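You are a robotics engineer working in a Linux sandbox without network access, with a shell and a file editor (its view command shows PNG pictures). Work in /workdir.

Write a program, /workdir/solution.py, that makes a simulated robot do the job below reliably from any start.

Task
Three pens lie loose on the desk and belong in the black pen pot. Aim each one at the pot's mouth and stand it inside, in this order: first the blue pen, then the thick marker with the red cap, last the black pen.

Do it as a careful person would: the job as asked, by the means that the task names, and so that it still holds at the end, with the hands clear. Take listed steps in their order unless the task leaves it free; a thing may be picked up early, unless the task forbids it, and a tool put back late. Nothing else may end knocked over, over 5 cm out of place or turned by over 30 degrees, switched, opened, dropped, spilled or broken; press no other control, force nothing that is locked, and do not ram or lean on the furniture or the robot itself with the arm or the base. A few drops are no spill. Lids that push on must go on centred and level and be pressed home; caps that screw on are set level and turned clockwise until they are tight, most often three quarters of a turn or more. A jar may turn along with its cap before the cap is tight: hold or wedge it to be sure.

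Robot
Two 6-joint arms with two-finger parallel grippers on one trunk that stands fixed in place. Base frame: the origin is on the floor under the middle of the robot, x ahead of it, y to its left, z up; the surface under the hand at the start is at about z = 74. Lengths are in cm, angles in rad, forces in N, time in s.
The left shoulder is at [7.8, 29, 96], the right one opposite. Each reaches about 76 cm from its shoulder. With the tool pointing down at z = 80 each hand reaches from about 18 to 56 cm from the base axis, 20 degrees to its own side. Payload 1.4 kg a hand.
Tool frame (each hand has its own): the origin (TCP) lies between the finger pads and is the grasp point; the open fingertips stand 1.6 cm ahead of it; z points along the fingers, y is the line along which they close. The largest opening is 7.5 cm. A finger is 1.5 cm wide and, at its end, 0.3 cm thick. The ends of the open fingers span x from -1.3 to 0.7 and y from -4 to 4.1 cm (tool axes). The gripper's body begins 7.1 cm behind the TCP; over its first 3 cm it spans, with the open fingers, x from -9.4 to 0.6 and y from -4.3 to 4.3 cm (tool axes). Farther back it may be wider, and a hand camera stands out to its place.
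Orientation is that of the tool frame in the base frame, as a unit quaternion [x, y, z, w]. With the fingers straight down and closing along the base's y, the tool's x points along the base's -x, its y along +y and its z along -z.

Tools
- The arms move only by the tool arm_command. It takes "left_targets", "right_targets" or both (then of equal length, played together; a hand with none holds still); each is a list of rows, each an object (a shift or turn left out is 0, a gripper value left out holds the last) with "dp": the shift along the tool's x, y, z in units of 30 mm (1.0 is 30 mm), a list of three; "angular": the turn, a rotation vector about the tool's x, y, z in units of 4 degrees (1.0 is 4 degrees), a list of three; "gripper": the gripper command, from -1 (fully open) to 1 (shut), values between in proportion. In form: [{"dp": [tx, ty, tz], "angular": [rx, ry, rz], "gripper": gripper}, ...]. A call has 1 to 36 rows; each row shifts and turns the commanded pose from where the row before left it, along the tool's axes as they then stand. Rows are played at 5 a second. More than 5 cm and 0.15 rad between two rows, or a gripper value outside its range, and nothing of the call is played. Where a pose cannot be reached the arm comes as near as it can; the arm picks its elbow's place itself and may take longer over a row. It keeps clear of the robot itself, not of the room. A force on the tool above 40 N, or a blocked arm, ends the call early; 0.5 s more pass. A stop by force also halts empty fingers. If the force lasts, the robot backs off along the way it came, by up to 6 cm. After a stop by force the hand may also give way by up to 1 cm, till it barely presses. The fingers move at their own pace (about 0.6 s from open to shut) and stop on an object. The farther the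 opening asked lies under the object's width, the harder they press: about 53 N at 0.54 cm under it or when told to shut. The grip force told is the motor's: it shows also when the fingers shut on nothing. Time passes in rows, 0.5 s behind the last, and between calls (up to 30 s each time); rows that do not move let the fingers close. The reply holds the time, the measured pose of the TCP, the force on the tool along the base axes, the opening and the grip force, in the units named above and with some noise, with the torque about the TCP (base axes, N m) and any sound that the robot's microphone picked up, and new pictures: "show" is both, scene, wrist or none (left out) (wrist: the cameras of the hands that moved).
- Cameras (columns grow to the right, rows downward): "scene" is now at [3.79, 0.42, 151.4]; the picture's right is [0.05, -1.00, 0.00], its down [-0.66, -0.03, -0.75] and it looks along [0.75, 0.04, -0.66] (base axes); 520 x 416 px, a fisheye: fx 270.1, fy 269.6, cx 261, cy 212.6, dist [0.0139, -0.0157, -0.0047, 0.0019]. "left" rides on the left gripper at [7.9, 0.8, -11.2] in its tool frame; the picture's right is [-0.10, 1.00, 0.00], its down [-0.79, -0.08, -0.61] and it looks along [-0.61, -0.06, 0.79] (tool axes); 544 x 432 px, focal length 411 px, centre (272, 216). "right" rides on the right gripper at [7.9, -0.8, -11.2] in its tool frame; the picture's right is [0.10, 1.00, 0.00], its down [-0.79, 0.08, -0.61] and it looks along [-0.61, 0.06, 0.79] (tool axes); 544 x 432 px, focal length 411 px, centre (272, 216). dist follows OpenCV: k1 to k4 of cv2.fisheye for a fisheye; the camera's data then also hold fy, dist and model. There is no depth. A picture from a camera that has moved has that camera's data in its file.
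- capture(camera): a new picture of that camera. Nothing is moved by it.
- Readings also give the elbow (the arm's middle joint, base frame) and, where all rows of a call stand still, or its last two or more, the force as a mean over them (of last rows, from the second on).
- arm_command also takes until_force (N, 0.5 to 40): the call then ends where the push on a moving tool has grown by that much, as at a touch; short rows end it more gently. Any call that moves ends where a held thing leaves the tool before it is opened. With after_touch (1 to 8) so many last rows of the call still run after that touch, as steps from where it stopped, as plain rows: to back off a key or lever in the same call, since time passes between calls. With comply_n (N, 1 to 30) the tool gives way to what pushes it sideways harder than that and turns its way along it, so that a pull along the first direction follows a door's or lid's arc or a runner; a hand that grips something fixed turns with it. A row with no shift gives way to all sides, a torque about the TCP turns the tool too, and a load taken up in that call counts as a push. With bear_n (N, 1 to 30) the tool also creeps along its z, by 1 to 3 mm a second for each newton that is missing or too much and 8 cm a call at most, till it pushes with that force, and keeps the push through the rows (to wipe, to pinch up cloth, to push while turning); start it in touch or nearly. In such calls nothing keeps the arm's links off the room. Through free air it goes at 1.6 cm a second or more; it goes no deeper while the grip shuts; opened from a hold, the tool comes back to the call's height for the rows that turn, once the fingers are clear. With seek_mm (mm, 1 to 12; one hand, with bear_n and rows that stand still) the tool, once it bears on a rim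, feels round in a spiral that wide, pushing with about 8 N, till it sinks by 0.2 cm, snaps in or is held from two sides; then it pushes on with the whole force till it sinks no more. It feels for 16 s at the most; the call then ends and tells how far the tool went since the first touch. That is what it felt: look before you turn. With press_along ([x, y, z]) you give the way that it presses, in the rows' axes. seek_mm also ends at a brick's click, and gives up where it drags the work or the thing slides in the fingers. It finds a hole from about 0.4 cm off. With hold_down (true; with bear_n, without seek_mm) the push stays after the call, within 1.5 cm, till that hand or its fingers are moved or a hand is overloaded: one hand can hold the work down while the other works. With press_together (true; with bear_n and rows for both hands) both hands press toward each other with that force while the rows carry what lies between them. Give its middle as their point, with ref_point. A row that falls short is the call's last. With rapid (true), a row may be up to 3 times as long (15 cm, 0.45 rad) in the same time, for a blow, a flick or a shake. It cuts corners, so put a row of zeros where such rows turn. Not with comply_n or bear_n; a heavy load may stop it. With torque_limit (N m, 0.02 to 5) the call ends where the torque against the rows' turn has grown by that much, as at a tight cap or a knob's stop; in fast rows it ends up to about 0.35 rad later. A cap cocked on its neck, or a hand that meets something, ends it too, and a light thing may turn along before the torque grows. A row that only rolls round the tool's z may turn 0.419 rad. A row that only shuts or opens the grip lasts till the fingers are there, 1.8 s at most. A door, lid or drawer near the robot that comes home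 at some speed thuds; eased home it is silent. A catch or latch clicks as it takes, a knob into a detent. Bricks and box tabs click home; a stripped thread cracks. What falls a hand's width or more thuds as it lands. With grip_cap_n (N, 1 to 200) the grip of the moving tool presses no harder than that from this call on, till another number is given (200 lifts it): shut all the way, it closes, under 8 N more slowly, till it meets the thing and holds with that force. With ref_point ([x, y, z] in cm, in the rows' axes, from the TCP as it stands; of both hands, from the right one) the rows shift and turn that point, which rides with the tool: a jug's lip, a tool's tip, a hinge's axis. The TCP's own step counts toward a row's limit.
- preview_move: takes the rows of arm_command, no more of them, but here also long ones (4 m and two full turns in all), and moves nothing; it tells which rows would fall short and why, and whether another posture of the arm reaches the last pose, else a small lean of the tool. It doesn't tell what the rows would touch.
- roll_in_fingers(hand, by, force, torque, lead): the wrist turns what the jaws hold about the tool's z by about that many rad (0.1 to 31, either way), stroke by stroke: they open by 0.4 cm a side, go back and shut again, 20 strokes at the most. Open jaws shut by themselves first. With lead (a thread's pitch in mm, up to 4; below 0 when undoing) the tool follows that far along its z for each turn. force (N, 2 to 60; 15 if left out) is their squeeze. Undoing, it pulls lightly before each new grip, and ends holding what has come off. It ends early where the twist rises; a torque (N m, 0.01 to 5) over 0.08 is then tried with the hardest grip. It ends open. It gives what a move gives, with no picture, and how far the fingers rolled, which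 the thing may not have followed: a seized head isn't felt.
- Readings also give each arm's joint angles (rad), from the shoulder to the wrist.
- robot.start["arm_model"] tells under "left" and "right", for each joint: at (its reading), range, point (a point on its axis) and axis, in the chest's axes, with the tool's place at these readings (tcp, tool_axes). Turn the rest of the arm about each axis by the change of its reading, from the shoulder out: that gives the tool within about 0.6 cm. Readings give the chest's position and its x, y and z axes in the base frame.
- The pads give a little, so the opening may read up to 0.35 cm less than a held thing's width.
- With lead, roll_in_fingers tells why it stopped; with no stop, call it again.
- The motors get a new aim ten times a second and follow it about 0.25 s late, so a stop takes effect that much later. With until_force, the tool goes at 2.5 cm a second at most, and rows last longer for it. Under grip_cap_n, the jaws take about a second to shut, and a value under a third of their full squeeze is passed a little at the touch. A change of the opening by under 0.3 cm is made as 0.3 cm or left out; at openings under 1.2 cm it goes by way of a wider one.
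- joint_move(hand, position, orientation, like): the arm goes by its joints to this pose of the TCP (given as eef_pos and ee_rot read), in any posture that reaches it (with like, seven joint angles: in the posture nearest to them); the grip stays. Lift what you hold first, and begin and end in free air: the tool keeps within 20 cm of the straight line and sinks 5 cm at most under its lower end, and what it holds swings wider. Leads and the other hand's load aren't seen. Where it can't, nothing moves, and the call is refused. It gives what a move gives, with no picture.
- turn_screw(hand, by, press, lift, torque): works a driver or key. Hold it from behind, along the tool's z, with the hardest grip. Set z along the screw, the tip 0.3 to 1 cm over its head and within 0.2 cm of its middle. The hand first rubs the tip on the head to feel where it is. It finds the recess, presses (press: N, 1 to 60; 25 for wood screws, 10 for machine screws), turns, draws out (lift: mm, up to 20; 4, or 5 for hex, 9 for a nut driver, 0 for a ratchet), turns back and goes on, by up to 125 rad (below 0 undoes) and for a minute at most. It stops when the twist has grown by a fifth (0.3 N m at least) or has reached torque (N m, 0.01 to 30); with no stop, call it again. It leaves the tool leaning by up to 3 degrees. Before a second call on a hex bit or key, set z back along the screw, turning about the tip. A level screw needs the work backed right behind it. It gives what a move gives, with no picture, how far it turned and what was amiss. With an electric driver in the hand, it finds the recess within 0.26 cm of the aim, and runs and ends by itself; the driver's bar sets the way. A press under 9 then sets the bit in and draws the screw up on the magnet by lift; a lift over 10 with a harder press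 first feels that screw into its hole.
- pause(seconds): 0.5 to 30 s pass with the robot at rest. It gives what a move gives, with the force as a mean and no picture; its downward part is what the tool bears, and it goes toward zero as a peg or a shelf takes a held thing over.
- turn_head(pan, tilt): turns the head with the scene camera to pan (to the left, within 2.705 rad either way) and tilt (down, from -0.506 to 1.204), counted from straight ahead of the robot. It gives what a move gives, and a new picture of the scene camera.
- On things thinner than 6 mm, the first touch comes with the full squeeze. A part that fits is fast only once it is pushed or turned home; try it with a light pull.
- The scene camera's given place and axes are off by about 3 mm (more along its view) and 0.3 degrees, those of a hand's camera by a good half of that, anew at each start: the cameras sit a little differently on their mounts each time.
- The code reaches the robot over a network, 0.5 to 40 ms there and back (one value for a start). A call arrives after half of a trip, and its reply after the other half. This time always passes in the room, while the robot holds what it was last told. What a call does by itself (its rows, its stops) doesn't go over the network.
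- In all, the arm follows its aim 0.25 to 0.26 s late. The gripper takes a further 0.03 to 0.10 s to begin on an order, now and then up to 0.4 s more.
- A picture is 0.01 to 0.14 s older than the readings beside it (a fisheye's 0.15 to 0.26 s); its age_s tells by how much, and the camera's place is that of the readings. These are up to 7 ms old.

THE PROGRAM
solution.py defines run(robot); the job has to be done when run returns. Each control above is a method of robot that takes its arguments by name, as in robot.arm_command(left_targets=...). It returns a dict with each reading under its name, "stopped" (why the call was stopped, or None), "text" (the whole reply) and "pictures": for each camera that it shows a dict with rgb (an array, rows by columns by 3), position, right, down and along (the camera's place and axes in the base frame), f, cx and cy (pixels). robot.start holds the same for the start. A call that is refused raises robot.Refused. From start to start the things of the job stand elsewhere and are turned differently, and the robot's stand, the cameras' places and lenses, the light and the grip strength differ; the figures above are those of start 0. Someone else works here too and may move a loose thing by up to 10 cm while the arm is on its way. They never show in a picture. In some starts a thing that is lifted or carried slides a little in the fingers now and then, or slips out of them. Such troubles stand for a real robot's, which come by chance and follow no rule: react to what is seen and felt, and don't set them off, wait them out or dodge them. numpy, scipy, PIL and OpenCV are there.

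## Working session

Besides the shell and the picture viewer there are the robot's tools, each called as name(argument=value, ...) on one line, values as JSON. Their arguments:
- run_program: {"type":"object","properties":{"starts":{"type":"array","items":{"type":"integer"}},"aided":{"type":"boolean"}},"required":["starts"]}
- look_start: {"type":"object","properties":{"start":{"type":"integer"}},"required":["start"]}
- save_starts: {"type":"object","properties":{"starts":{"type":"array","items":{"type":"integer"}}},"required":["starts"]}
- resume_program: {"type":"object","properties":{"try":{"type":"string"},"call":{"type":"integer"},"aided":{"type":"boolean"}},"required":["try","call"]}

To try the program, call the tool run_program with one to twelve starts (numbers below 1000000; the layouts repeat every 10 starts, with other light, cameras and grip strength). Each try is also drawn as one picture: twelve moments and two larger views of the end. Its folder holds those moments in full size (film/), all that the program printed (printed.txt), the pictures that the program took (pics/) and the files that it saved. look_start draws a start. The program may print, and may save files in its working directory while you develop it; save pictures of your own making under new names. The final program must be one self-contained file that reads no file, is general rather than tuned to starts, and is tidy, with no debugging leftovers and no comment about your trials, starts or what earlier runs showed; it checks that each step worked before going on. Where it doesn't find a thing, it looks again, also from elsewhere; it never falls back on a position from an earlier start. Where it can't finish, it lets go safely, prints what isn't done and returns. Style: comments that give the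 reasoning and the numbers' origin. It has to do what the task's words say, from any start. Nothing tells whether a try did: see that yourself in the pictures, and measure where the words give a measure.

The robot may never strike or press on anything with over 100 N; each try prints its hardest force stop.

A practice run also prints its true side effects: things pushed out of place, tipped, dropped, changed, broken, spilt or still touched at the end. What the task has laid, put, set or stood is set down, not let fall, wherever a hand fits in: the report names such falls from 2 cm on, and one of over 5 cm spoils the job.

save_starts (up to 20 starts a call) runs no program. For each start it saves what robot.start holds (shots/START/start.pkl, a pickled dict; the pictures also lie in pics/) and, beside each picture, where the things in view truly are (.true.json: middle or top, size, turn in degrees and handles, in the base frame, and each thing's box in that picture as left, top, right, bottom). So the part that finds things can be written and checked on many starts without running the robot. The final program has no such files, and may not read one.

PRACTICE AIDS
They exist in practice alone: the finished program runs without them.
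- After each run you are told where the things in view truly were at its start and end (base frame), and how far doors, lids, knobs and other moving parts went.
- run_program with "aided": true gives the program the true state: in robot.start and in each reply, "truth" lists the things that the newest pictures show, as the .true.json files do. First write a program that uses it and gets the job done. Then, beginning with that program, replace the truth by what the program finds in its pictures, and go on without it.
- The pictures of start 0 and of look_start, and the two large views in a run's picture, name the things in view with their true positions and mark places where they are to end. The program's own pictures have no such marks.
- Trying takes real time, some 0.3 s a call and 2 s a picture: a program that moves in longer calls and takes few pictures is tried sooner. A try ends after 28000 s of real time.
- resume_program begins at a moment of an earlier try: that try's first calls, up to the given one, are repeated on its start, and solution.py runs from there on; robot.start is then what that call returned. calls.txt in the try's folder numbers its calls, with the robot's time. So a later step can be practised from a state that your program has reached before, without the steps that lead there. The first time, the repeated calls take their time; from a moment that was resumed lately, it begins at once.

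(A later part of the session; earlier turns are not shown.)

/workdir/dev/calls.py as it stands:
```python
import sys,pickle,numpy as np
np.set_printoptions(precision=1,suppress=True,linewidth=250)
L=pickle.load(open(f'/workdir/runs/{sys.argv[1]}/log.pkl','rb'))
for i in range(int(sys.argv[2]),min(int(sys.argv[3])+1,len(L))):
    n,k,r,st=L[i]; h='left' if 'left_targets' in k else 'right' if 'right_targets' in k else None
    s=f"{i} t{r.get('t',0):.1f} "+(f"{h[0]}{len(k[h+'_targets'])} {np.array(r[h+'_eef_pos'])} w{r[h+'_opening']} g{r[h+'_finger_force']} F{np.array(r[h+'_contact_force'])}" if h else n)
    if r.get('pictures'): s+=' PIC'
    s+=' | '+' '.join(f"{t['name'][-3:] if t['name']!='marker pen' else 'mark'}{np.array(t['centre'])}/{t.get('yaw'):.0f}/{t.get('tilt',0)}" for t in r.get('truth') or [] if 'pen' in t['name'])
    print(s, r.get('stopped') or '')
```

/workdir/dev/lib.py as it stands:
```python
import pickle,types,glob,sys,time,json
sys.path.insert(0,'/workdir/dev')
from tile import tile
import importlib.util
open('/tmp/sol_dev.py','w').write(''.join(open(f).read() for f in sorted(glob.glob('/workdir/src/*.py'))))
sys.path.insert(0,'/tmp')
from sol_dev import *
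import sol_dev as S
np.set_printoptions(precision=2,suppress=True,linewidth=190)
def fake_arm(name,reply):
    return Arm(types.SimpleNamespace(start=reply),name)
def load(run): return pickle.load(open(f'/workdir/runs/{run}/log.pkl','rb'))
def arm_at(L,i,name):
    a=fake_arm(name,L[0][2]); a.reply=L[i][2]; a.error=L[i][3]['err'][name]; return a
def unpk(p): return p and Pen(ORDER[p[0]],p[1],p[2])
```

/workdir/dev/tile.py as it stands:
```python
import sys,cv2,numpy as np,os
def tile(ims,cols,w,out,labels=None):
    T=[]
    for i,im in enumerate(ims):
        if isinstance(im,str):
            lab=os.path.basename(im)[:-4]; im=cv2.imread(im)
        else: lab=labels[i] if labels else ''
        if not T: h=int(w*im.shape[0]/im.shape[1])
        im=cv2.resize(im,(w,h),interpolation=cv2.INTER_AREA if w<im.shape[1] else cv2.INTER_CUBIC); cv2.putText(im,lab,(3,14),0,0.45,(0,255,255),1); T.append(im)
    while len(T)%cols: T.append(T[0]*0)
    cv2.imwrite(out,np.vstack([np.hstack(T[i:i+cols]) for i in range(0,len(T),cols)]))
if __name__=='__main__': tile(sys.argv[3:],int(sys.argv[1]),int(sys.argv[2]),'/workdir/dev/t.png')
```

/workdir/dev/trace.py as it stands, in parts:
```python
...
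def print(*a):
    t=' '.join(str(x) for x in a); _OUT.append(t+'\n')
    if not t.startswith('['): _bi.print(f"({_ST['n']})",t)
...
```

run_program(starts=[41,49,42,50,53,54,55,56,57,58], aided=true)

```text
start 41: the program ran to its end; ended at 405 s after 274 calls; force stops 0; side effects: none; picture: runs/011_start41/film.png
truly, at the start (base frame, cm): pen middle [54.8, -12.4, 74.5], turned -107.0 degrees; pen pot middle [63.1, -1.5, 78.9], turned 92.0 degrees; marker pen middle [66.1, -10.2, 74.9], turned -13.0 degrees; pen middle [58.0, 14.8, 74.5], turned 177.0 degrees
truly, at the end (base frame, cm): pen middle [65.4, -0.4, 81.1], turned 50.0 degrees; pen pot middle [63.2, -1.4, 78.9], turned 93.0 degrees; marker pen middle [62.4, -1.7, 81.2], turned 101.0 degrees; pen middle [62.0, -0.6, 80.5], turned -145.0 degrees
(36) STAGED drop on the way right@[ 50.76 -11.04  83.74] w0.88 <blue  [-2.03  0.    1.81] [ 0.97 -0.   -0.26] s0.94>
(38) Looking again: the blue pen slipped out of the fingers.
(115) STAGED drop on the way right@[ 64.95 -23.18  81.35] w1.57 <marke [-4.2   0.    2.73] [-0.94  0.    0.34] s0.84>
(117) Looking again: the marker with the red cap slipped out of the fingers.
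(274) All three pens stand in the pot.

start 49: the program ran to its end; ended at 318 s after 191 calls; force stops 0; side effects: none; picture: runs/011_start49/film.png
truly, at the start (base frame, cm): pen middle [49.5, -10.6, 74.5], turned -38.0 degrees; pen pot middle [54.0, 0.0, 78.9], turned -90.0 degrees; marker pen middle [58.5, -13.5, 74.9], turned -90.0 degrees; pen middle [47.9, 12.7, 74.5], turned -92.0 degrees; keyboard middle [56.5, -45.0, 75.3], turned -88.0 degrees
truly, at the end (base frame, cm): pen middle [54.8, 0.4, 80.2], turned -116.0 degrees; pen pot middle [54.4, 0.0, 78.9], turned -91.0 degrees; marker pen middle [53.1, -0.2, 81.1], turned 54.0 degrees; pen middle [53.3, 2.2, 81.3], turned -38.0 degrees; keyboard middle [56.5, -45.0, 75.3], turned -88.0 degrees
(50) STAGED drop at pot right@[54.83  1.55 97.35] w1.11 <blue  [ 4.12 -0.    2.37] [ 0.97 -0.    0.26] s0.82>
(52) Looking again: the blue pen slipped out of the fingers.
(191) All three pens stand in the pot.

start 42: the program ran to its end; ended at 457 s after 306 calls; force stops 0; side effects: none; picture: runs/011_start42/film.png
truly, at the start (base frame, cm): pen middle [47.5, -9.6, 74.5], turned 157.0 degrees; pen pot middle [54.0, 0.0, 78.9], turned -90.0 degrees; marker pen middle [58.5, -13.5, 74.9], turned -90.0 degrees; pen middle [50.5, 13.5, 74.5], turned -90.0 degrees
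truly, at the end (base frame, cm): pen middle [55.6, 1.9, 81.1], turned 58.0 degrees; pen pot middle [54.6, 0.2, 78.9], turned -89.0 degrees; marker pen middle [55.5, -1.2, 81.1], turned 84.0 degrees; pen middle [53.8, -0.8, 80.4], turned 117.0 degrees; keyboard middle [56.5, -45.0, 75.3], turned -88.0 degrees
(37) STAGED drop on the way right@[38.91 -1.23 86.93] w0.9 <blue  [-0.03  0.    1.16] [ 1.    0.   -0.09] s0.91>
(39) Looking again: the blue pen slipped out of the fingers.
(60) STAGED drop on the way left@[ 45.77  -2.22 104.52] w0.81 <blue  [4.32 0.   1.98] [-0.98  0.   -0.17] s0.68>
(62) Looking again: the blue pen slipped out of the fingers.
(98) Looking again: the blue pen is no longer where it was seen.
(306) All three pens stand in the pot.

start 50: the program ran to its end; ended at 426 s after 264 calls; force stops 0; side effects: none; picture: runs/011_start50/film.png
truly, at the start (base frame, cm): pen middle [50.5, -5.5, 74.5], turned -90.0 degrees; pen pot middle [54.0, 5.0, 78.9], turned -90.0 degrees; marker pen middle [60.6, -7.2, 74.9], turned 99.0 degrees; pen middle [51.1, 16.4, 74.5], turned -15.0 degrees
truly, at the end (base frame, cm): pen middle [54.2, 6.8, 80.4], turned 33.0 degrees; pen pot middle [54.4, 5.2, 78.9], turned -90.0 degrees; marker pen middle [55.6, 5.3, 80.6], turned -123.0 degrees; pen middle [53.0, 6.2, 80.4], turned -105.0 degrees; keyboard middle [56.5, -40.0, 75.3], turned -88.0 degrees
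(82) STAGED hide <marke [60.98 -7.32 74.9 ] [-0.12  0.99  0.  ] s0.74>
(126) STAGED drop on the way right@[43.88 -1.53 84.57] w1.6 <marke [4.46 0.   2.05] [0.97 0.   0.26] s0.64>
(128) Looking again: the marker with the red cap slipped out of the fingers.
(148) STAGED drop on the way right@[ 56.23   5.74 106.21] w1.6 <marke [4.61 0.   2.09] [ 0.97 -0.    0.26] s0.64>
(150) Looking again: the marker with the red cap slipped out of the fingers.
(264) All three pens stand in the pot.

start 53: the program ran to its end; ended at 411 s after 250 calls; force stops 0; side effects: none; picture: runs/011_start53/film.png
truly, at the start (base frame, cm): pen middle [50.5, -15.5, 74.5], turned -90.0 degrees; pen pot middle [54.0, -5.0, 78.9], turned -90.0 degrees; marker pen middle [59.6, -14.7, 74.9], turned -148.0 degrees; pen middle [48.1, 9.3, 74.5], turned 69.0 degrees
truly, at the end (base frame, cm): pen middle [54.2, -6.0, 80.3], turned -125.0 degrees; pen pot middle [54.1, -5.0, 78.9], turned -89.0 degrees; marker pen middle [53.7, -4.2, 81.2], turned -15.0 degrees; pen middle [52.7, -4.7, 80.4], turned -81.0 degrees; keyboard middle [56.5, -50.0, 75.3], turned -88.0 degrees
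(42) STAGED drop at pot right@[ 56.03  -2.89 103.34] w0.84 <blue  [4.22 0.   1.96] [-0.98  0.   -0.17] s0.73>
(44) Looking again: the blue pen slipped out of the fingers.
(93) STAGED hide <marke [39.4  11.11 74.9 ] [-0.13 -0.99  0.  ] s0.77>
(187) STAGED drop on the way left@[50.19 10.1  93.29] w0.84 <black [4.15 0.   2.38] [-0.97 -0.   -0.26] s0.73>
(189) Looking again: the black pen slipped out of the fingers.
(250) All three pens stand in the pot.

start 54: the program ran to its end; ended at 376 s after 238 calls; force stops 0; side effects: pens pen1 was dropped, not set down; picture: runs/011_start54/film.png
truly, at the start (base frame, cm): pen middle [55.5, -10.5, 74.5], turned -90.0 degrees; pen pot middle [59.0, 0.0, 78.9], turned -90.0 degrees; marker pen middle [65.2, -11.6, 74.9], turned -16.0 degrees; pen middle [56.3, 12.6, 74.5], turned -19.0 degrees
truly, at the end (base frame, cm): pen middle [58.1, 2.3, 81.3], turned 139.0 degrees; pen pot middle [59.1, 0.1, 78.9], turned -90.0 degrees; marker pen middle [59.3, 0.5, 80.6], turned 93.0 degrees; pen middle [57.0, -1.0, 81.3], turned 59.0 degrees
(45) STAGED drop at pot right@[ 60.81   2.38 103.62] w0.83 <blue  [4.19 0.   1.95] [-0.98  0.   -0.17] s0.71>
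(47) Looking again: the blue pen slipped out of the fingers.
(51) STAGED hide 
(238) All three pens stand in the pot.

start 55: the program ran to its end; ended at 451 s after 296 calls; force stops 0; side effects: none; picture: runs/011_start55/film.png
truly, at the start (base frame, cm): pen middle [42.4, -1.2, 74.5], turned 90.0 degrees; pen pot middle [49.8, 5.3, 78.9], turned 169.0 degrees; marker pen middle [52.7, -3.5, 74.9], turned 11.0 degrees; pen middle [49.1, 20.0, 74.5], turned -176.0 degrees; keyboard middle [51.5, -40.0, 75.3], turned -88.0 degrees; sponge middle [63.8, -16.0, 75.6]; black headphones middle [73.4, -30.0, 78.3], turned -90.0 degrees; snack bar middle [76.5, -17.2, 75.0], turned -6.0 degrees; mug middle [65.0, 12.0, 78.7], turned 110.0 degrees
truly, at the end (base frame, cm): pen middle [50.7, 5.7, 80.3], turned -106.0 degrees; pen pot middle [50.2, 5.4, 78.9], turned 170.0 degrees; marker pen middle [48.9, 5.3, 81.1], turned -59.0 degrees; pen middle [49.9, 8.0, 81.3], turned -71.0 degrees; keyboard middle [51.5, -40.0, 75.3], turned -88.0 degrees
(4) STAGED hide <blue  [42.49 -1.53 74.5 ] [-0.01  1.    0.  ] s0.89>
(87) Looking again: the marker with the red cap is no longer where it was seen.
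(105) STAGED drop on the way right@[44.98 -2.08 94.13] w1.56 <marke [-2.01  0.    1.87] [-0.91  0.    0.42] s0.79>
(107) Looking again: the marker with the red cap slipped out of the fingers.
(152) Looking again: the left arm stopped (stopped in row 7 (left hand): the held thing left the tool; the commanded pose is now the measured one).
(296) All three pens stand in the pot.

start 56: the program ran to its end; ended at 570 s after 334 calls; force stops 0; side effects: none; picture: runs/011_start56/film.png
truly, at the start (base frame, cm): pen middle [48.2, -10.3, 74.5], turned -39.0 degrees; pen pot middle [54.0, 0.0, 78.9], turned -90.0 degrees; marker pen middle [59.6, -13.7, 74.9], turned 88.0 degrees; pen middle [48.2, 12.9, 74.5], turned -175.0 degrees; keyboard middle [56.5, -45.0, 75.3], turned -88.0 degrees
truly, at the end (base frame, cm): pen middle [56.1, 1.3, 81.0], turned 37.0 degrees; pen pot middle [54.2, 0.3, 78.9], turned -90.0 degrees; marker pen middle [52.5, 1.3, 81.2], turned -121.0 degrees; pen middle [53.1, -0.4, 80.4], turned 155.0 degrees; keyboard middle [56.5, -45.0, 75.3], turned -88.0 degrees
(30) Looking again: the blue pen is no longer where it was seen.
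(33) STAGED hide <blue  [43.71 -4.62 74.5 ] [ 0.79 -0.61  0.  ] s0.85>
(55) Looking again: the right arm stopped (stopped in row 7 (right hand): the held thing left the tool; the commanded pose is now the measured one).
(134) STAGED drop on the way right@[ 53.71   0.9  106.26] w1.58 <marke [4.58 0.   1.23] [ 1.   -0.    0.09] s0.66>
(136) Looking again: the marker with the red cap slipped out of the fingers.
(184) STAGED drop at pot right@[ 52.45  -0.71 102.31] w1.58 <marke [4.59 0.   2.09] [0.97 0.   0.26] s0.67>
(186) Looking again: the marker with the red cap slipped out of the fingers.
(256) Looking again: the right arm stopped (stopped in row 7 (right hand): the held thing left the tool; the commanded pose is now the measured one).
(277) Looking again: the right arm stopped (stopped in row 17 (right hand): the held thing left the tool; the commanded pose is now the measured one).
(334) All three pens stand in the pot.

start 57: the program ran to its end; ended at 361 s after 236 calls; force stops 0; side effects: none; picture: runs/011_start57/film.png
truly, at the start (base frame, cm): pen middle [45.5, -10.5, 74.5], turned -90.0 degrees; pen pot middle [49.0, 0.0, 78.9], turned -90.0 degrees; marker pen middle [55.1, -10.9, 74.9], turned 14.0 degrees; pen middle [43.5, 14.5, 74.5], turned -80.0 degrees; keyboard middle [51.5, -45.0, 75.3], turned -88.0 degrees
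truly, at the end (base frame, cm): pen middle [50.5, 1.9, 81.0], turned 49.0 degrees; pen pot middle [49.5, 0.0, 78.9], turned -90.0 degrees; marker pen middle [48.6, 0.3, 80.8], turned 144.0 degrees; pen middle [48.2, -1.0, 80.4], turned -33.0 degrees; keyboard middle [51.5, -45.0, 75.3], turned -88.0 degrees
(40) STAGED drop on the way right@[ 41.8  -16.07  87.59] w0.84 <blue  [ 4.28 -0.    1.97] [-0.98  0.   -0.17] s0.72>
(42) Looking again: the blue pen slipped out of the fingers.
(102) STAGED hide <marke [ 55.32 -11.19  74.9 ] [0.97 0.24 0.  ] s0.77>
(120) STAGED drop on the way right@[32.62  5.35 82.06] w1.6 <marke [-2.12  0.    1.18] [-0.98  0.    0.17] s0.83>
(122) Looking again: the marker with the red cap slipped out of the fingers.
(236) All three pens stand in the pot.

start 58: the program ran to its end; ended at 675 s after 400 calls; force stops 1, the hardest at 40 N; side effects: none; picture: runs/011_start58/film.png
truly, at the start (base frame, cm): pen middle [50.5, -15.5, 74.5], turned -90.0 degrees; pen pot middle [54.0, -5.0, 78.9], turned -90.0 degrees; marker pen middle [58.3, -17.5, 74.9], turned -104.0 degrees; pen middle [47.6, 7.5, 74.5], turned -56.0 degrees
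truly, at the end (base frame, cm): pen middle [57.7, -2.3, 81.1], turned 15.0 degrees; pen pot middle [55.8, -3.3, 78.9], turned -94.0 degrees; marker pen middle [56.0, -2.8, 80.6], turned -120.0 degrees; pen middle [56.0, -4.8, 80.5], turned -146.0 degrees; keyboard middle [56.5, -50.0, 75.3], turned -88.0 degrees
(4) STAGED hide <blue  [ 51.4  -14.94  74.5 ] [-0. -1.  0.] s0.83>
(104) STAGED drop on the way right@[ 56.29  -5.57 106.7 ] w1.93 <marke [4.58 0.   1.62] [-0.98  0.   -0.17] s0.75>
(106) Looking again: the marker with the red cap slipped out of the fingers.
(115) Looking again: the marker with the red cap is no longer where it was seen.
(122) Looking again: the marker with the red cap lies too awkwardly for this grip.
(129) Looking again: the marker with the red cap is no longer where it was seen.
(140) Looking again: the right arm stopped (short of its aim).
(141) Looking again: the right arm stopped (short of its aim).
(152) Looking again: the marker with the red cap lies too awkwardly for this grip.
(174) Looking again: the right arm stopped (short of its aim).
(176) Looking again: the right arm stopped (short of its aim).
(186) Looking again: the marker with the red cap is no longer where it was seen.
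(197) Looking again: the marker with the red cap lies too awkwardly for this grip.
(227) Looking again: the right arm stopped (stopped in row 1 (right hand): the force on the tool passed its limit at 40 N (the readings are from after the stop); the commanded pose is now the measured one).
(248) STAGED drop on the way left@[ 51.24  -1.67 102.8 ] w1.89 <marke [4.51 0.   2.06] [-0.97  0.   -0.26] s0.75>
(250) Looking again: the marker with the red cap slipped out of the fingers.
(400) All three pens stand in the pot.
```

```bash
cd /workdir; sed -n '/^\[110 /,/^\[232 /p' runs/011_start58/trace.txt | grep -v "find_pot\|<blue\|<black\|plan_entry\|sight" | cut -c1-220; python3 dev/calls.py 011_start58 110 230 | grep PIC | cut -c1-200
```

```text
[110 t182] find_pen  -> <marke [ 83.79 -24.65  74.9 ] [-0.61  0.79  0.  ] s0.12> 
[110 t182] plan_route right@[ 26.12 -31.96 100.3 ] w7.5 -> 2 stations gap 31.3
[112 t188] find_pen  -> <marke [70.2  -4.16 74.9 ] [-1.   -0.01  0.  ] s0.71> 
[112 t188] plan_route right@[ 48.8  -18.48  97.91] w7.5 -> 2 stations gap 31.5
[113 t191] plan_grip  -> <grip right flip0 al-4.8 t5 l-20 cinf> 
[113 t191] plan_grip  -> <grip right flip0 al4.8 t-30 l-20 c18.00> 
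[113 t191] plan_route right@[ 26.31 -31.73 100.2 ] w7.5 -> 3 stations gap 28.6
[115] refine <marke [71.02 -5.06 74.9 ] [-1.   -0.04  0.  ] s0.48> moved [ 0.82 -0.89  0.  ] 1.9 deg
Looking again: the marker with the red cap is no longer where it was seen.
[115 t196] plan_route right@[63.8  -5.34 85.26] w7.5 -> 3 stations gap 28.5
[117 t200] find_pen  -> <marke [ 83.85 -24.67  74.9 ] [-0.61  0.79  0.  ] s0.12> 
[117 t200] plan_route right@[ 26.26 -31.67 100.12] w7.5 -> 2 stations gap 31.3
[119 t206] find_pen  -> <marke [69.93 -4.31 74.9 ] [-1.   -0.01  0.  ] s0.70> 
[119 t206] plan_route right@[ 48.9  -18.34  97.72] w7.5 -> 2 stations gap 31.4
[120 t209] plan_grip  -> <grip right flip0 al-4.8 t5 l-20 cinf> 
[120 t209] plan_grip  -> <grip right flip0 al4.8 t-30 l-20 c16.18> 
[120 t209] plan_route right@[ 26.2  -31.78 100.21] w7.5 -> 3 stations gap 28.6
[122] refine <marke [71.05 -4.83 74.9 ] [-1.   -0.01  0.  ] s0.58> moved [ 1.13 -0.52  0.  ] 0.4 deg
[122 t214] plan_grip  -> <grip right flip0 al4.8 t-40 l-20 c19.98> 
Looking again: the marker with the red cap lies too awkwardly for this grip.
[122 t214] plan_route right@[63.46 -5.52 85.18] w7.5 -> 3 stations gap 28.5
[124 t218] find_pen  -> <marke [ 83.85 -24.67  74.9 ] [-0.61  0.79  0.  ] s0.12> 
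[124 t218] plan_route right@[ 26.43 -31.67 100.23] w7.5 -> 2 stations gap 31.3
[126 t224] find_pen  -> <marke [70.14 -4.28 74.9 ] [-1.  0.  0.] s0.71> 
[126 t224] plan_route right@[ 49.01 -18.33  97.75] w7.5 -> 2 stations gap 31.5
[127 t227] plan_grip  -> <grip right flip0 al-4.8 t5 l-20 cinf> 
[127 t227] plan_grip  -> <grip left flip0 al4.8 t-40 l20 c17.94> 
[127 t227] plan_route left@[25.82 31.88 99.99] w7.5 -> 3 stations gap 21.2
[129] refine <marke [68.01 -5.25 74.9 ] [-1.    0.03  0.  ] s0.38> moved [-2.12 -0.97  0.  ] -1.9 deg
Looking again: the marker with the red cap is no longer where it was seen.
[129 t232] plan_route left@[63.16 -3.14 85.  ] w7.5 -> 3 stations gap 21.0
[131 t237] find_pen  -> <marke [ 83.85 -24.67  74.9 ] [-0.61  0.79  0.  ] s0.13> 
[131 t237] plan_route right@[ 26.25 -31.89 100.18] w7.5 -> 2 stations gap 31.3
[133 t243] find_pen  -> <marke [69.93 -4.28 74.9 ] [-1.   -0.01  0.  ] s0.71> 
[133 t243] plan_route right@[ 49.01 -18.41  97.58] w7.5 -> 2 stations gap 31.5
[134 t246] plan_grip  -> <grip right flip0 al-4.8 t5 l-20 cinf> 
[134 t246] plan_grip  -> <grip right flip0 al4.8 t-30 l-20 c15.99> 
[134 t246] plan_route right@[ 26.3  -31.79 100.2 ] w7.5 -> 3 stations gap 28.6
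[136] refine <marke [71.31 -4.86 74.9 ] [-1.   -0.03  0.  ] s0.53> moved [ 1.38 -0.58  0.  ] 1.1 deg
[136 t251] plan_grip  -> <grip right flip0 al4.8 t-35 l-20 c18.28> 
[139] refine <marke [70.88 -5.17 74.9 ] [-1.   -0.07  0.  ] s0.59> moved [-0.43 -0.31  0.  ] 2.2 deg
Looking again: the right arm stopped (short of its aim).
Looking again: the right arm stopped (short of its aim).
[141 t260] plan_route right@[65.51 -5.25 86.1 ] w3.75 -> 3 stations gap 29.0
[144 t265] find_pen  -> <marke [ 83.82 -24.62  74.9 ] [-0.61  0.79  0.  ] s0.13> 
[144 t265] plan_route right@[ 26.27 -31.85 100.39] w7.5 -> 2 stations gap 31.3
[146 t270] find_pen  -> <marke [70.08 -4.2  74.9 ] [-1.   -0.01  0.  ] s0.71> 
[146 t270] plan_route right@[ 49.31 -18.18  98.4 ] w7.5 -> 2 stations gap 31.2
[147 t273] plan_grip  -> <grip right flip0 al-4.8 t5 l-20 cinf> 
[147 t273] plan_grip  -> <grip right flip0 al4.8 t-30 l-20 c17.38> 
[147 t273] plan_route right@[ 26.2  -31.89 100.41] w7.5 -> 3 stations gap 28.6
[149] refine <marke [71.14 -4.91 74.9 ] [-1.   -0.01  0.  ] s0.57> moved [ 1.07 -0.71  0.  ] -0.0 deg
[149 t278] plan_grip  -> <grip right flip0 al4.8 t-40 l-20 c19.00> 
[152] refine <marke [71.71 -5.24 74.9 ] [-1.   0.1  0. ] s0.58> moved [ 0.56 -0.33  0.  ] -6.0 deg
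[152 t283] plan_grip  -> <grip right flip0 al4.8 t-35 l-20 c30.13> 
Looking again: the marker with the red cap lies too awkwardly for this grip.
[153 t286] plan_route right@[65.21 -5.07 95.81] w3.7 -> 2 stations gap 27.4
[156 t291] find_pen  -> <marke [ 83.85 -24.67  74.9 ] [-0.61  0.79  0.  ] s0.12> 
[156 t291] plan_route right@[ 26.2  -31.99 100.41] w7.5 -> 2 stations gap 31.3
[158 t296] find_pen  -> <marke [70.14 -4.28 74.9 ] [-1.   -0.01  0.  ] s0.70> 
[158 t296] plan_route right@[ 49.47 -18.05  98.34] w7.5 -> 2 stations gap 31.2
[159 t300] plan_grip  -> <grip right flip0 al-4.8 t5 l-20 cinf> 
[159 t300] plan_grip  -> <grip right flip0 al4.8 t-30 l-20 c16.94> 
[159 t300] plan_route right@[ 25.99 -31.89 100.32] w7.5 -> 3 stations gap 28.7
[161] refine <marke [71.08 -5.06 74.9 ] [-1.   -0.02  0.  ] s0.58> moved [ 0.94 -0.78  0.  ] 0.7 deg
[161 t305] plan_grip  -> <grip right flip0 al4.8 t-35 l-20 c15.69> 
[164] refine <marke [70.72 -5.89 74.9 ] [-1.    0.09  0.  ] s0.62> moved [-0.36 -0.83  0.  ] -6.4 deg
[164 t310] plan_grip  -> <grip right flip0 al4.8 t-30 l-20 c18.56> 
[166] refine <marke [70.45 -6.16 74.9 ] [-0.99  0.13  0.  ] s0.61> moved [-0.28 -0.28  0.  ] -2.2 deg
Looking again: the right arm stopped (short of its aim).
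Looking again: the right arm stopped (short of its aim).
[178 t324] plan_route right@[63.51 -6.33 83.09] w4.81 -> 3 stations gap 29.9
[181 t330] find_pen  -> <marke [ 83.85 -24.67  74.9 ] [-0.61  0.79  0.  ] s0.13> 
[181 t330] plan_route right@[ 26.03 -31.82 100.42] w7.5 -> 2 stations gap 30.9
[183 t336] find_pen  -> <marke [70.2  -4.16 74.9 ] [-1.   -0.01  0.  ] s0.71> 
[183 t336] plan_route right@[ 50.17 -17.35  98.44] w7.5 -> 2 stations gap 30.9
[184 t339] plan_grip  -> <grip right flip0 al-4.8 t5 l-20 cinf> 
[184 t339] plan_grip  -> <grip right flip0 al4.8 t-40 l-20 c14.56> 
[184 t339] plan_route right@[ 25.76 -31.75 100.3 ] w7.5 -> 2 stations gap 28.3
[186] refine <marke [71.21 -5.43 74.9 ] [-0.99  0.11  0.  ] s0.38> moved [ 1.01 -1.27  0.  ] -6.7 deg
Looking again: the marker with the red cap is no longer where it was seen.
[187 t347] plan_route right@[ 63.01  -5.34 101.99] w7.5 -> 2 stations gap 26.8
[189 t351] find_pen  -> <marke [ 83.85 -24.67  74.9 ] [-0.61  0.79  0.  ] s0.11> 
[189 t351] plan_route right@[ 25.89 -31.92 100.38] w7.5 -> 2 stations gap 30.9
[191 t357] find_pen  -> <marke [70.14 -4.28 74.9 ] [-1.  0.  0.] s0.70> 
[191 t357] plan_route right@[ 50.31 -17.37  98.29] w7.5 -> 2 stations gap 31.0
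[192 t360] plan_grip  -> <grip right flip0 al-4.8 t5 l-20 cinf> 
[192 t360] plan_grip  -> <grip right flip0 al4.8 t-35 l-20 c13.89> 
[192 t360] plan_route right@[ 25.87 -31.91 100.35] w7.5 -> 2 stations gap 28.9
[194] refine <marke [71.14 -5.03 74.9 ] [-1.   -0.01  0.  ] s0.60> moved [ 1.   -0.75  0.  ] 0.7 deg
[194 t365] plan_grip  -> <grip right flip0 al4.8 t-40 l-20 c11.58> 
[197] refine <marke [71.89 -5.54 74.9 ] [-1.    0.01  0.  ] s0.60> moved [ 0.76 -0.52  0.  ] -1.5 deg
[197 t370] plan_grip  -> <grip right flip0 al4.8 t-40 l-20 c14.71> 
Looking again: the marker with the red cap lies too awkwardly for this grip.
[198 t373] plan_route right@[65.32 -5.1  96.44] w3.7 -> 2 stations gap 27.5
[201 t378] find_pen  -> <marke [ 83.85 -24.67  74.9 ] [-0.61  0.79  0.  ] s0.14> 
[201 t378] plan_route right@[ 25.96 -31.91 100.14] w7.5 -> 2 stations gap 30.9
[203 t384] find_pen  -> <marke [70.01 -4.35 74.9 ] [-1.  0.  0.] s0.70> 
[203 t384] plan_route right@[ 50.03 -17.41  98.3 ] w7.5 -> 2 stations gap 30.9
[204 t387] plan_grip  -> <grip right flip0 al-4.8 t5 l-20 cinf> 
[204 t387] plan_grip  -> <grip right flip0 al4.8 t-30 l-20 c13.61> 
[204 t387] plan_route right@[ 25.94 -31.84 100.27] w7.5 -> 2 stations gap 29.5
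[206] refine <marke [71.08 -4.95 74.9 ] [-1.   -0.03  0.  ] s0.73> moved [ 1.06 -0.6   0.  ] 1.5 deg
[206 t392] plan_grip  -> <grip right flip0 al4.8 t-40 l-20 c11.24> 
[209] refine <marke [70.91 -5.82 74.9 ] [-1.    0.01  0.  ] s0.56> moved [-0.16 -0.87  0.  ] -2.2 deg
[209 t397] plan_grip  -> <grip right flip0 al4.8 t-35 l-20 c10.12> 
[211] refine <marke [71.1  -5.33 74.9 ] [-1.    0.04  0.  ] s0.56> moved [0.19 0.49 0.  ] -1.5 deg
[217 t404] feel_way right@[65.79 -5.5  76.21] w3.75 -> -0.27 
[219 t407] pick  ->  right@[64.98 -5.73 78.49] w1.68 <marke [-3.56  0.    3.84] [ 0.82 -0.   -0.57] s0.56>
[219 t407] plan_lay_down right@[64.98 -5.73 78.49] w1.68 -> [35.11 14.96 76.01] 
[219 t407] plan_route right@[64.98 -5.73 78.49] w1.68 -> 4 stations gap 4.9
[226 t419] feel_way right@[35.36 15.3  76.45] w1.68 -> -0.44 
[227 t420] TEXT ['stops so far: 1, the hardest at 40 N', 'stopped in row 1 (right hand): the force on the tool passed its limit at 40 N (the readings are from after the stop); the commanded pose is now the measured one']
Looking again: the right arm stopped (stopped in row 1 (right hand): the force on the tool passed its limit at 40 N (the readings are from after the stop); the commanded pose is now the measured one).
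[228 t420] TEXT ['stops so far: 1, the hardest at 40 N']
[229 t422] TEXT ['stops so far: 1, the hardest at 40 N']
[229 t422] plan_route right@[34.76 14.63 80.01] w4.28 -> 3 stations gap 4.3
[230 t427] TEXT ['stops so far: 1, the hardest at 40 N']
[231 t428] TEXT ['stops so far: 1, the hardest at 40 N']
110 t0.0 capture PIC | pen[56.1 -3.8 81.2]/18/75 pot[54.1 -5.  78.9]/-90/0 mark[69.  -4.8 74.9]/180/0 pen[47.6  7.5 74.5]/-56/0 
112 t187.5 r1 [ 47.9 -18.   98.5] w7.5 g0.1 F[-6.5 -1.  -2.4] PIC | pen[56.1 -3.8 81.2]/18/75 pot[54.1 -5.  78.9]/-90/0 mark[69.  -4.8 74.9]/180/0 pen[47.6  7.5 74.5]/-56/0 
115 t195.9 r1 [62.7 -4.5 86.6] w7.5 g0.0 F[0.6 0.3 1.5] PIC | pen[56.1 -3.8 81.2]/18/75 pot[54.1 -5.  78.9]/-90/0 mark[69.  -4.8 74.9]/180/0 pen[47.6  7.5 74.5]/-56/0 
117 t0.0 capture PIC | pen[56.1 -3.8 81.2]/18/75 pot[54.1 -5.  78.9]/-90/0 mark[69.  -4.8 74.9]/180/0 pen[47.6  7.5 74.5]/-56/0 
119 t205.5 r1 [ 48.  -17.9  98.3] w7.5 g0.0 F[-5.6 -2.1 -2.5] PIC | pen[56.1 -3.8 81.2]/18/75 pot[54.1 -5.  78.9]/-90/0 mark[69.  -4.8 74.9]/180/0 pen[47.6  7.5 74.5]/-56/0 
122 t213.9 r1 [62.4 -4.7 86.5] w7.5 g0.0 F[0.2 0.3 1.5] PIC | pen[56.1 -3.8 81.2]/18/75 pot[54.1 -5.  78.9]/-90/0 mark[69.  -4.8 74.9]/180/0 pen[47.6  7.5 74.5]/-56/0 
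124 t0.0 capture PIC | pen[56.1 -3.8 81.2]/18/75 pot[54.1 -5.  78.9]/-90/0 mark[69.  -4.8 74.9]/180/0 pen[47.6  7.5 74.5]/-56/0 
126 t223.6 r1 [ 48.  -17.8  98.3] w7.5 g0.0 F[-4.6 -2.5 -3. ] PIC | pen[56.1 -3.8 81.2]/18/75 pot[54.1 -5.  78.9]/-90/0 mark[69.  -4.8 74.9]/180/0 pen[47.6  7.5 74.5]/-56/0 
129 t232.5 l1 [62.1 -5.1 86.3] w7.5 g0.1 F[ 0.3 -0.2  2.4] PIC | pen[56.1 -3.8 81.2]/18/75 pot[54.1 -5.  78.9]/-90/0 mark[69.  -4.8 74.9]/180/0 pen[47.6  7.5 74.5]/-56/0 
131 t0.0 capture PIC | pen[56.1 -3.8 81.2]/18/75 pot[54.1 -5.  78.9]/-90/0 mark[69.  -4.8 74.9]/180/0 pen[47.6  7.5 74.5]/-56/0 
133 t242.6 r1 [ 48.1 -18.   98.2] w7.5 g0.0 F[-5.3 -2.  -2.5] PIC | pen[56.1 -3.8 81.2]/18/75 pot[54.1 -5.  78.9]/-90/0 mark[69.  -4.8 74.9]/180/0 pen[47.6  7.5 74.5]/-56/0 
136 t251.0 r1 [62.5 -4.7 86.6] w7.5 g0.1 F[0.2 0.2 1.3] PIC | pen[56.1 -3.8 81.2]/18/75 pot[54.1 -5.  78.9]/-90/0 mark[69.  -4.8 74.9]/180/0 pen[47.6  7.5 74.5]/-56/0 
139 t255.6 r1 [64.3 -4.3 81.6] w3.75 g0.1 F[-7.6 -4.2  3.1] PIC | pen[56.2 -3.7 81.2]/18/75 pot[54.2 -4.9 78.9]/-90/0 mark[69.  -4.8 74.9]/180/0 pen[47.6  7.5 74.5]/-56/0 
144 t0.0 capture PIC | pen[56.6 -3.8 81.2]/13/76 pot[54.6 -4.8 78.9]/-89/0 mark[69.  -4.8 74.9]/180/0 pen[47.6  7.5 74.5]/-56/0 
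146 t270.0 r1 [ 48.4 -17.7  99. ] w7.5 g0.0 F[-6.1 -2.1 -2.9] PIC | pen[56.6 -3.8 81.2]/13/76 pot[54.6 -4.8 78.9]/-89/0 mark[69.  -4.8 74.9]/180/0 pen[47.6  7.5 74.5]/-56/0 
149 t278.4 r1 [62.6 -4.5 87.3] w7.5 g0.0 F[ 0.  -0.8  0.3] PIC | pen[56.6 -3.8 81.2]/13/76 pot[54.6 -4.8 78.9]/-89/0 mark[69.  -4.8 74.9]/180/0 pen[47.6  7.5 74.5]/-56/0 
152 t283.2 r1 [64.1 -4.2 81. ] w3.7 g0.0 F[-0.4 -0.5  2.3] PIC | pen[56.8 -3.7 81.2]/13/76 pot[54.7 -4.8 78.9]/-89/0 mark[69.  -4.8 74.9]/180/0 pen[47.6  7.5 74.5]/-56/0 
156 t0.0 capture PIC | pen[56.8 -3.7 81.2]/13/76 pot[54.7 -4.8 78.9]/-89/0 mark[69.  -4.8 74.9]/180/0 pen[47.6  7.5 74.5]/-56/0 
158 t296.4 r1 [ 48.5 -17.6  99. ] w7.5 g0.0 F[-5.2 -1.6 -1.8] PIC | pen[56.8 -3.7 81.2]/13/76 pot[54.7 -4.8 78.9]/-89/0 mark[69.  -4.8 74.9]/180/0 pen[47.6  7.5 74.5]/-56/0 
161 t305.0 r1 [62.5 -4.4 87.3] w7.5 g0.0 F[-0.8  0.3  2.3] PIC | pen[56.8 -3.7 81.2]/13/76 pot[54.7 -4.8 78.9]/-89/0 mark[69.  -4.8 74.9]/180/0 pen[47.6  7.5 74.5]/-56/0 
164 t310.1 r1 [64.3 -4.3 81.1] w3.8 g0.0 F[-4.8 -0.9  1.3] PIC | pen[56.8 -3.7 81.2]/13/76 pot[54.7 -4.8 78.9]/-89/0 mark[69.  -4.8 74.9]/180/0 pen[47.6  7.5 74.5]/-56/0 
166 t312.0 r1 [64.3 -5.  80.8] w3.8 g0.1 F[-8.3 -2.7  1.2] PIC | pen[56.8 -3.7 81.2]/13/76 pot[54.7 -4.8 78.9]/-89/0 mark[69.  -4.8 74.9]/180/0 pen[47.6  7.5 74.5]/-56/0 
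181 t0.0 capture PIC | pen[57.6 -3.1 81.2]/6/77 pot[55.5 -3.9 78.9]/-91/0 mark[69.  -4.8 74.9]/180/0 pen[47.6  7.5 74.5]/-56/0 
183 t335.5 r1 [ 49.2 -16.9  99.1] w7.5 g0.1 F[-6.7 -1.4 -3.5] PIC | pen[57.6 -3.1 81.2]/6/77 pot[55.5 -3.9 78.9]/-91/0 mark[69.  -4.8 74.9]/180/0 pen[47.6  7.5 74.5]/-56/0 
186 t343.9 r1 [61.7 -4.6 87. ] w7.5 g0.1 F[-5.8 -3.5  0. ] PIC | pen[57.6 -3.1 81.2]/6/77 pot[55.5 -3.9 78.9]/-91/0 mark[69.  -4.8 74.9]/180/0 pen[47.6  7.5 74.5]/-56/0 
189 t0.0 capture PIC | pen[57.6 -3.1 81.2]/6/77 pot[55.5 -3.9 78.9]/-91/0 mark[69.  -4.8 74.9]/180/0 pen[47.6  7.5 74.5]/-56/0 
191 t356.6 r1 [ 49.4 -16.8  99. ] w7.5 g0.1 F[-6.4 -1.9 -2.7] PIC | pen[57.6 -3.1 81.2]/6/77 pot[55.5 -3.9 78.9]/-91/0 mark[69.  -4.8 74.9]/180/0 pen[47.6  7.5 74.5]/-56/0 
194 t365.0 r1 [61.8 -4.8 86.7] w7.5 g0.0 F[-5.9 -3.4  0.3] PIC | pen[57.6 -3.1 81.2]/6/77 pot[55.5 -3.9 78.9]/-91/0 mark[69.  -4.8 74.9]/180/0 pen[47.6  7.5 74.5]/-56/0 
197 t369.9 r1 [64.  -4.3 80.7] w3.7 g0.1 F[-6.1 -2.8  1.1] PIC | pen[57.5 -2.8 81.2]/16/75 pot[55.5 -3.9 78.9]/-91/0 mark[69.  -4.8 74.9]/180/0 pen[47.6  7.5 74.5]/-56/0 
201 t0.0 capture PIC | pen[57.5 -2.8 81.2]/16/75 pot[55.5 -3.9 78.9]/-91/0 mark[69.  -4.8 74.9]/180/0 pen[47.6  7.5 74.5]/-56/0 
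203 t384.2 r1 [ 49.1 -16.9  99. ] w7.5 g0.0 F[-5.7 -2.1 -1.6] PIC | pen[57.5 -2.8 81.2]/16/75 pot[55.5 -3.9 78.9]/-91/0 mark[69.  -4.8 74.9]/180/0 pen[47.6  7.5 74.5]/-56/0 
206 t392.4 r1 [62.2 -4.8 86.7] w7.5 g0.2 F[-4.1 -2.1  1. ] PIC | pen[57.5 -2.8 81.2]/16/75 pot[55.5 -3.9 78.9]/-91/0 mark[69.  -4.8 74.9]/180/0 pen[47.6  7.5 74.5]/-56/0 
209 t397.1 r1 [64.3 -4.4 81.6] w3.75 g0.1 F[-0.4 -0.4  1. ] PIC | pen[57.5 -2.8 81.2]/16/75 pot[55.5 -3.9 78.9]/-91/0 mark[69.  -4.8 74.9]/180/0 pen[47.6  7.5 74.5]/-56/0 
211 t399.0 r1 [64.  -5.1 80.4] w3.75 g0.1 F[-6.9 -2.3  0.2] PIC | pen[57.5 -2.8 81.2]/16/75 pot[55.5 -3.9 78.9]/-91/0 mark[69.  -4.8 74.9]/180/0 pen[47.6  7.5 74.5]/-56/0 
```

```bash
cd /workdir; python3 dev/calls.py 011_start58 217 230 | cut -c1-200; python3 - <<'E'
import sys; sys.path.insert(0,'dev')
from lib import *
L=load('011_start58')
for i in (218,219,220,226,227,228): print(i,Rotation.from_quat(L[i][2]['right_ee_rot']).as_matrix().T.ravel(),L[i][2]['right_joint angles'],L[i][2]['right_torque'],L[i][1])
E
grep -h "plan_grip" runs/00[6789]_*/trace.txt runs/011*/trace.txt | sed 's/.* c//; s/>.*//' | sort -g | awk '{a[NR]=$1} END{print NR; for(i=int(NR*0.8);i<=NR;i+=6) printf a[i]" "}'
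```

```text
217 t403.8 r1 [64.6 -4.7 77.6] w3.75 g0.0 F[0.1 0.9 2.3] | pen[57.5 -2.8 81.2]/16/75 pot[55.5 -3.9 78.9]/-91/0 mark[69.  -4.8 74.9]/180/0 pen[47.6  7.5 74.5]/-56/0 
218 t405.4 r1 [64.8 -4.6 77.6] w1.68 g30.2 F[-4.  -0.5  3.3] | pen[57.5 -2.8 81.2]/16/75 pot[55.5 -3.9 78.9]/-91/0 mark[69.1 -4.8 74.9]/-180/12 pen[47.6  7.5 74.5]/-56/0 
219 t407.3 r7 [63.9 -4.9 79.9] w1.68 g30.4 F[ 5.5  2.  -2.2] | pen[57.5 -2.8 81.2]/16/75 pot[55.5 -3.9 78.9]/-91/0 mark[68.  -5.2 76.9]/-180/13 pen[47.6  7.5 74.5]/-56/0 
220 t413.3 r24 [33.3 15.7 83. ] w1.68 g30.3 F[2.2 2.8 0.9] | pen[57.5 -2.8 81.2]/16/75 pot[55.5 -3.9 78.9]/-91/0 mark[34.9 18.2 80. ]/-99/34 pen[47.6  7.5 74.5]/-56/0 
221 t415.0 r6 [33.  16.1 78. ] w1.68 g30.4 F[-1.8 -4.6  1.5] | pen[57.5 -2.8 81.2]/16/75 pot[55.5 -3.9 78.9]/-91/0 mark[34.5 18.5 75. ]/-98/33 pen[47.6  7.5 74.5]/-56/0 
222 t415.7 r1 [33.  16.3 77.8] w1.68 g30.6 F[-3.  -4.8  2.3] | pen[57.5 -2.8 81.2]/16/75 pot[55.5 -3.9 78.9]/-91/0 mark[34.5 18.7 74.9]/-98/33 pen[47.6  7.5 74.5]/-56/0 
223 t416.5 r1 [33.1 16.4 77.7] w1.68 g30.0 F[-3.  -4.7  2.8] | pen[57.5 -2.8 81.2]/16/75 pot[55.5 -3.9 78.9]/-91/0 mark[34.6 18.8 74.8]/-98/33 pen[47.6  7.5 74.5]/-56/0 
224 t417.2 r1 [33.1 16.4 77.7] w1.68 g30.0 F[-2.6 -3.6  4.3] | pen[57.5 -2.8 81.2]/16/75 pot[55.5 -3.9 78.9]/-91/0 mark[34.6 18.9 74.8]/-98/33 pen[47.6  7.5 74.5]/-56/0 
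225 t417.9 r1 [33.2 16.5 77.6] w1.68 g30.1 F[-2.  -1.1  4.6] | pen[57.5 -2.8 81.2]/16/75 pot[55.5 -3.9 78.9]/-91/0 mark[34.7 18.9 74.8]/-98/34 pen[47.6  7.5 74.5]/-56/0 
226 t418.6 r1 [33.3 16.5 77.6] w1.68 g30.1 F[-1.4 -0.9  5.5] | pen[57.5 -2.8 81.2]/16/75 pot[55.5 -3.9 78.9]/-91/0 mark[34.7 19.  74.8]/-98/34 pen[47.6  7.5 74.5]/-56/0 
227 t419.5 r1 [33.2 16.4 77. ] w3.77 g0.1 F[0.3 0.  0.8] | pen[57.5 -2.8 81.2]/16/75 pot[55.5 -3.9 78.9]/-91/0 mark[34.7 19.  74.8]/-98/36 pen[47.6  7.5 74.5]/-56/0 stopped in row 1 (right hand): the 
228 t420.4 r1 [33.1 16.4 77. ] w4.26 g0.1 F[-0.6 -0.2  0.6] | pen[57.5 -2.8 81.2]/16/75 pot[55.5 -3.9 78.9]/-91/0 mark[34.7 19.  74.8]/-98/36 pen[47.6  7.5 74.5]/-56/0 
229 t422.4 r7 [32.7 15.9 81.2] w4.28 g0.0 F[ 2.4  3.7 -2.8] | pen[57.5 -2.8 81.2]/16/75 pot[55.5 -3.9 78.9]/-91/0 mark[34.7 19.  74.8]/-98/36 pen[47.6  7.5 74.5]/-56/0 
230 t427.2 r21 [ 25.8 -32.4 100.4] w4.28 g0.1 F[1.3 0.9 0.7] | pen[57.5 -2.8 81.2]/16/75 pot[55.5 -3.9 78.9]/-91/0 mark[34.7 19.  74.8]/-98/36 pen[47.6  7.5 74.5]/-56/0 
218 [-0.76  0.3  -0.58  0.06  0.92  0.39  0.65  0.26 -0.72] [0.367, 1.173, 0.0, 0.997, 0.199, 1.555, 0.581] [-0.1, 0.15, 0.01] {'right_targets': [{'gripper': 1.0}], 'grip_cap_n': 30}
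219 [-0.78  0.29 -0.55  0.07  0.92  0.38  0.62  0.26 -0.74] [0.367, 1.108, 0.0, 1.009, 0.29, 1.555, 0.579] [0.01, -0.01, 0.04] {'right_targets': [{'dp': [-0.14302110312889718, 0.09669749426020265, -0.2197772124118321], 'angular': [5.077295183298411e-05, -9.289907945459307e-06, -4.3348571357373786e-05]}, {'dp': [-0.14302153830114625, 0.09669628240730788, -0.21977746240801466], 'angular': [5.0772951832656083e-05, -9.289907946681464e-06, -4.3348571357267975e-05]}, {'dp': [-0.14302197346987575, 0.09669507055220923, -0.21977771239962607], 'angular': [5.077295183357147e-05, -9.289907946388094e-06, -4.334857135756042e-05]}, {'dp': [-0.14302240863510463, 0.09669385869490199, -0.21977796238664382], 'angular': [5.0772951833072254e-05, -9.28990794777668e-06, -4.3348571358256e-05]}, {'dp': [-0.14302284379682817, 0.09669264683539798, -0.2197782123690999], 'angular': [5.0772951832158204e-05, -9.28990794423269e-06, -4.334857135725298e-05]}, {'dp': [-0.14302327895504638, 0.09669143497368775, -0.21977846234696705], 'angular': [5.077295183308406e-05, -9.28990794548185e-06, -4.334857135746979e-05]}, {'dp': [0.0, -2.3684757858670005e-15, 1.1842378929335002e-15], 'angular': [-2.2710526368234593e-16, -3.9182123510750937e-16, 1.8880032086377017e-16]}]}
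220 [-0.16 -0.76 -0.63 -0.97  0.24 -0.03  0.17  0.61 -0.78] [0.998, 0.717, 0.0, 1.562, 0.199, 1.388, -0.283] [-0.1, 0.05, -0.04] {'right_targets': [{'dp': [-0.13939029915534698, 0.09410273949218606, -0.2441098813945608], 'angular': [0.00024251763986530742, -0.000492794455320342, -0.0007933362142408272]}, {'dp': [-0.27090448284993823, 0.18329918453426094, -0.5052358532994509], 'angular': [0.0004923116390763639, -0.001000879398458053, -0.001610853124764234]}, {'dp': [-0.37343123132871386, 0.25375647956556574, -0.7767403444667215], 'angular': [0.0007346390895960199, -0.0014947487645555568, -0.002404630073381363]}, {'dp': [-0.3352643738273902, 0.22925695181258257, -0.8016252489261966], 'angular': [0.0007344558945342934, -0.0014958312943729776, -0.0024050785198981212]}, {'dp': [-0.2958841543055968, 0.2040028231281165, -0.8239128260562296], 'angular': [0.000734279741389206, -0.0014969215800980842, -0.002405534783884194]}, {'dp': [0.3142175740952098, 0.5706473184298014, -0.5209383301660075], 'angular': [-0.33443891364858763, 0.29591478673104726, -0.9689981817822315]}, {'dp': [0.4235500160303521, 0.6642655235425879, -0.4538664771333056], 'angular': [-0.424993944504064, 0.34649873010322574, -1.192302557969038]}, {'dp': [0.39886250344951674, 0.6798954739071755, -0.45160485012370327], 'angular': [-0.44405650382332196, 0.3300099593879171, -1.2070920844262572]}, {'dp': [0.37080723816578615, 0.6900923319327484, -0.44552895439885515], 'angular': [-0.4595788170762003, 0.3103729050105004, -1.213946392657171]}, {'dp': [0.3407112849309897, 0.695647081301099, -0.43652878275346296], 'angular': [-0.47188606853377596, 0.288581700702576, -1.2146298534694735]}, {'dp': [0.31081652985176333, 0.6999172991426589, -0.42703868821960594], 'angular': [-0.4832003133226576, 0.26641773464331675, -1.2152656505450277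]}, {'dp': [0.28117615171967714, 0.7029423423604205, -0.4170863387804526], 'angular': [-0.49352440010948095, 0.24392489815249488, -1.2158663282851516]}, {'dp': [0.2518355763510698, 0.7047515670762395, -0.4066927666385756], 'angular': [-0.5028548101172834, 0.2211415149930553, -1.2164248470551153]}, {'dp': [0.40736490705492656, 0.5243756806563767, 0.5116518883302726], 'angular': [-0.4578984735173604, 0.17810976910126683, -1.0899686749651671]}, {'dp': [0.42713907993612094, 0.5145999147836626, 0.6183843185886341], 'angular': [-0.45643179014509616, 0.1570909390167623, -1.0729657431399748]}, {'dp': [0.4235712017066409, 0.5311119195772965, 0.6062645878320557], 'angular': [-0.4615338787823279, 0.13901815638680684, -1.0734176124857713]}, {'dp': [0.4185726152068033, 0.5486496929424783, 0.5934140876322379], 'angular': [-0.4664858244017214, 0.1209666144170684, -1.0750263814473393]}, {'dp': [0.41202513510209354, 0.5671294495490962, 0.5798061589026441], 'angular': [-0.47130659692606297, 0.10287684789376363, -1.0777977341746938]}, {'dp': [0.40387241772144006, 0.5865584978788098, 0.5654969474936067], 'angular': [-0.4760896565459533, 0.08470075845280875, -1.0819208223434769]}, {'dp': [0.39391173681236563, 0.6067562415107766, 0.5503542602902485], 'angular': [-0.48077313829486895, 0.06635463812560245, -1.0872467506278654]}, {'dp': [0.38197859001693263, 0.6275799054847274, 0.5343027204867971], 'angular': [-0.4853366748100502, 0.0477708756627331, -1.0937397531180162]}, {'dp': [0.24257550399098213, 0.43364220905049083, 0.3511351833071667], 'angular': [-0.32767415872512395, 0.021463221900805598, -0.7371646858162291]}, {'dp': [0.11397363583985982, 0.21759430479959008, 0.17131505572496528], 'angular': [-0.16205093351307093, 0.007420631703955292, -0.36435814376913084]}, {'dp': [4.736951571734001e-15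, -1.1842378929335002e-15, 2.3684757858670005e-15], 'angular': [1.4921243668910147e-16, -6.988442220979704e-16, 1.7995498715928038e-16]}]}
226 [-0.16 -0.76 -0.63 -0.98  0.22 -0.02  0.15  0.61 -0.78] [1.0, 0.85, 0.0, 1.562, 0.073, 1.367, -0.286] [-0.23, 0.01, -0.05] {'right_targets': [{'dp': [0.11171159219447209, 0.004050031966651583, 0.061227701716520734], 'angular': [-3.4781557346473553e-16, 7.176166370569268e-16, 2.008316042321164e-16]}]}
227 [-0.16 -0.76 -0.62 -0.98  0.22 -0.01  0.15  0.61 -0.78] [0.998, 0.864, 0.0, 1.562, 0.07, 1.365, -0.284] [-0.07, -0.05, -0.05] {'right_targets': [{'gripper': -0.013333333333333197}]}
228 [-0.17 -0.76 -0.62 -0.98  0.22 -0.01  0.14  0.61 -0.78] [1.0, 0.862, 0.0, 1.562, 0.073, 1.36, -0.283] [-0.04, -0.12, -0.03] {'right_targets': [{'gripper': -0.1386666666666665}]}
927
14.41 14.66 15.69 16.94 18.28 20.35 27.47 31.43 inf inf inf inf inf inf inf inf inf inf inf inf inf inf inf inf inf inf inf inf inf inf inf inf 
```

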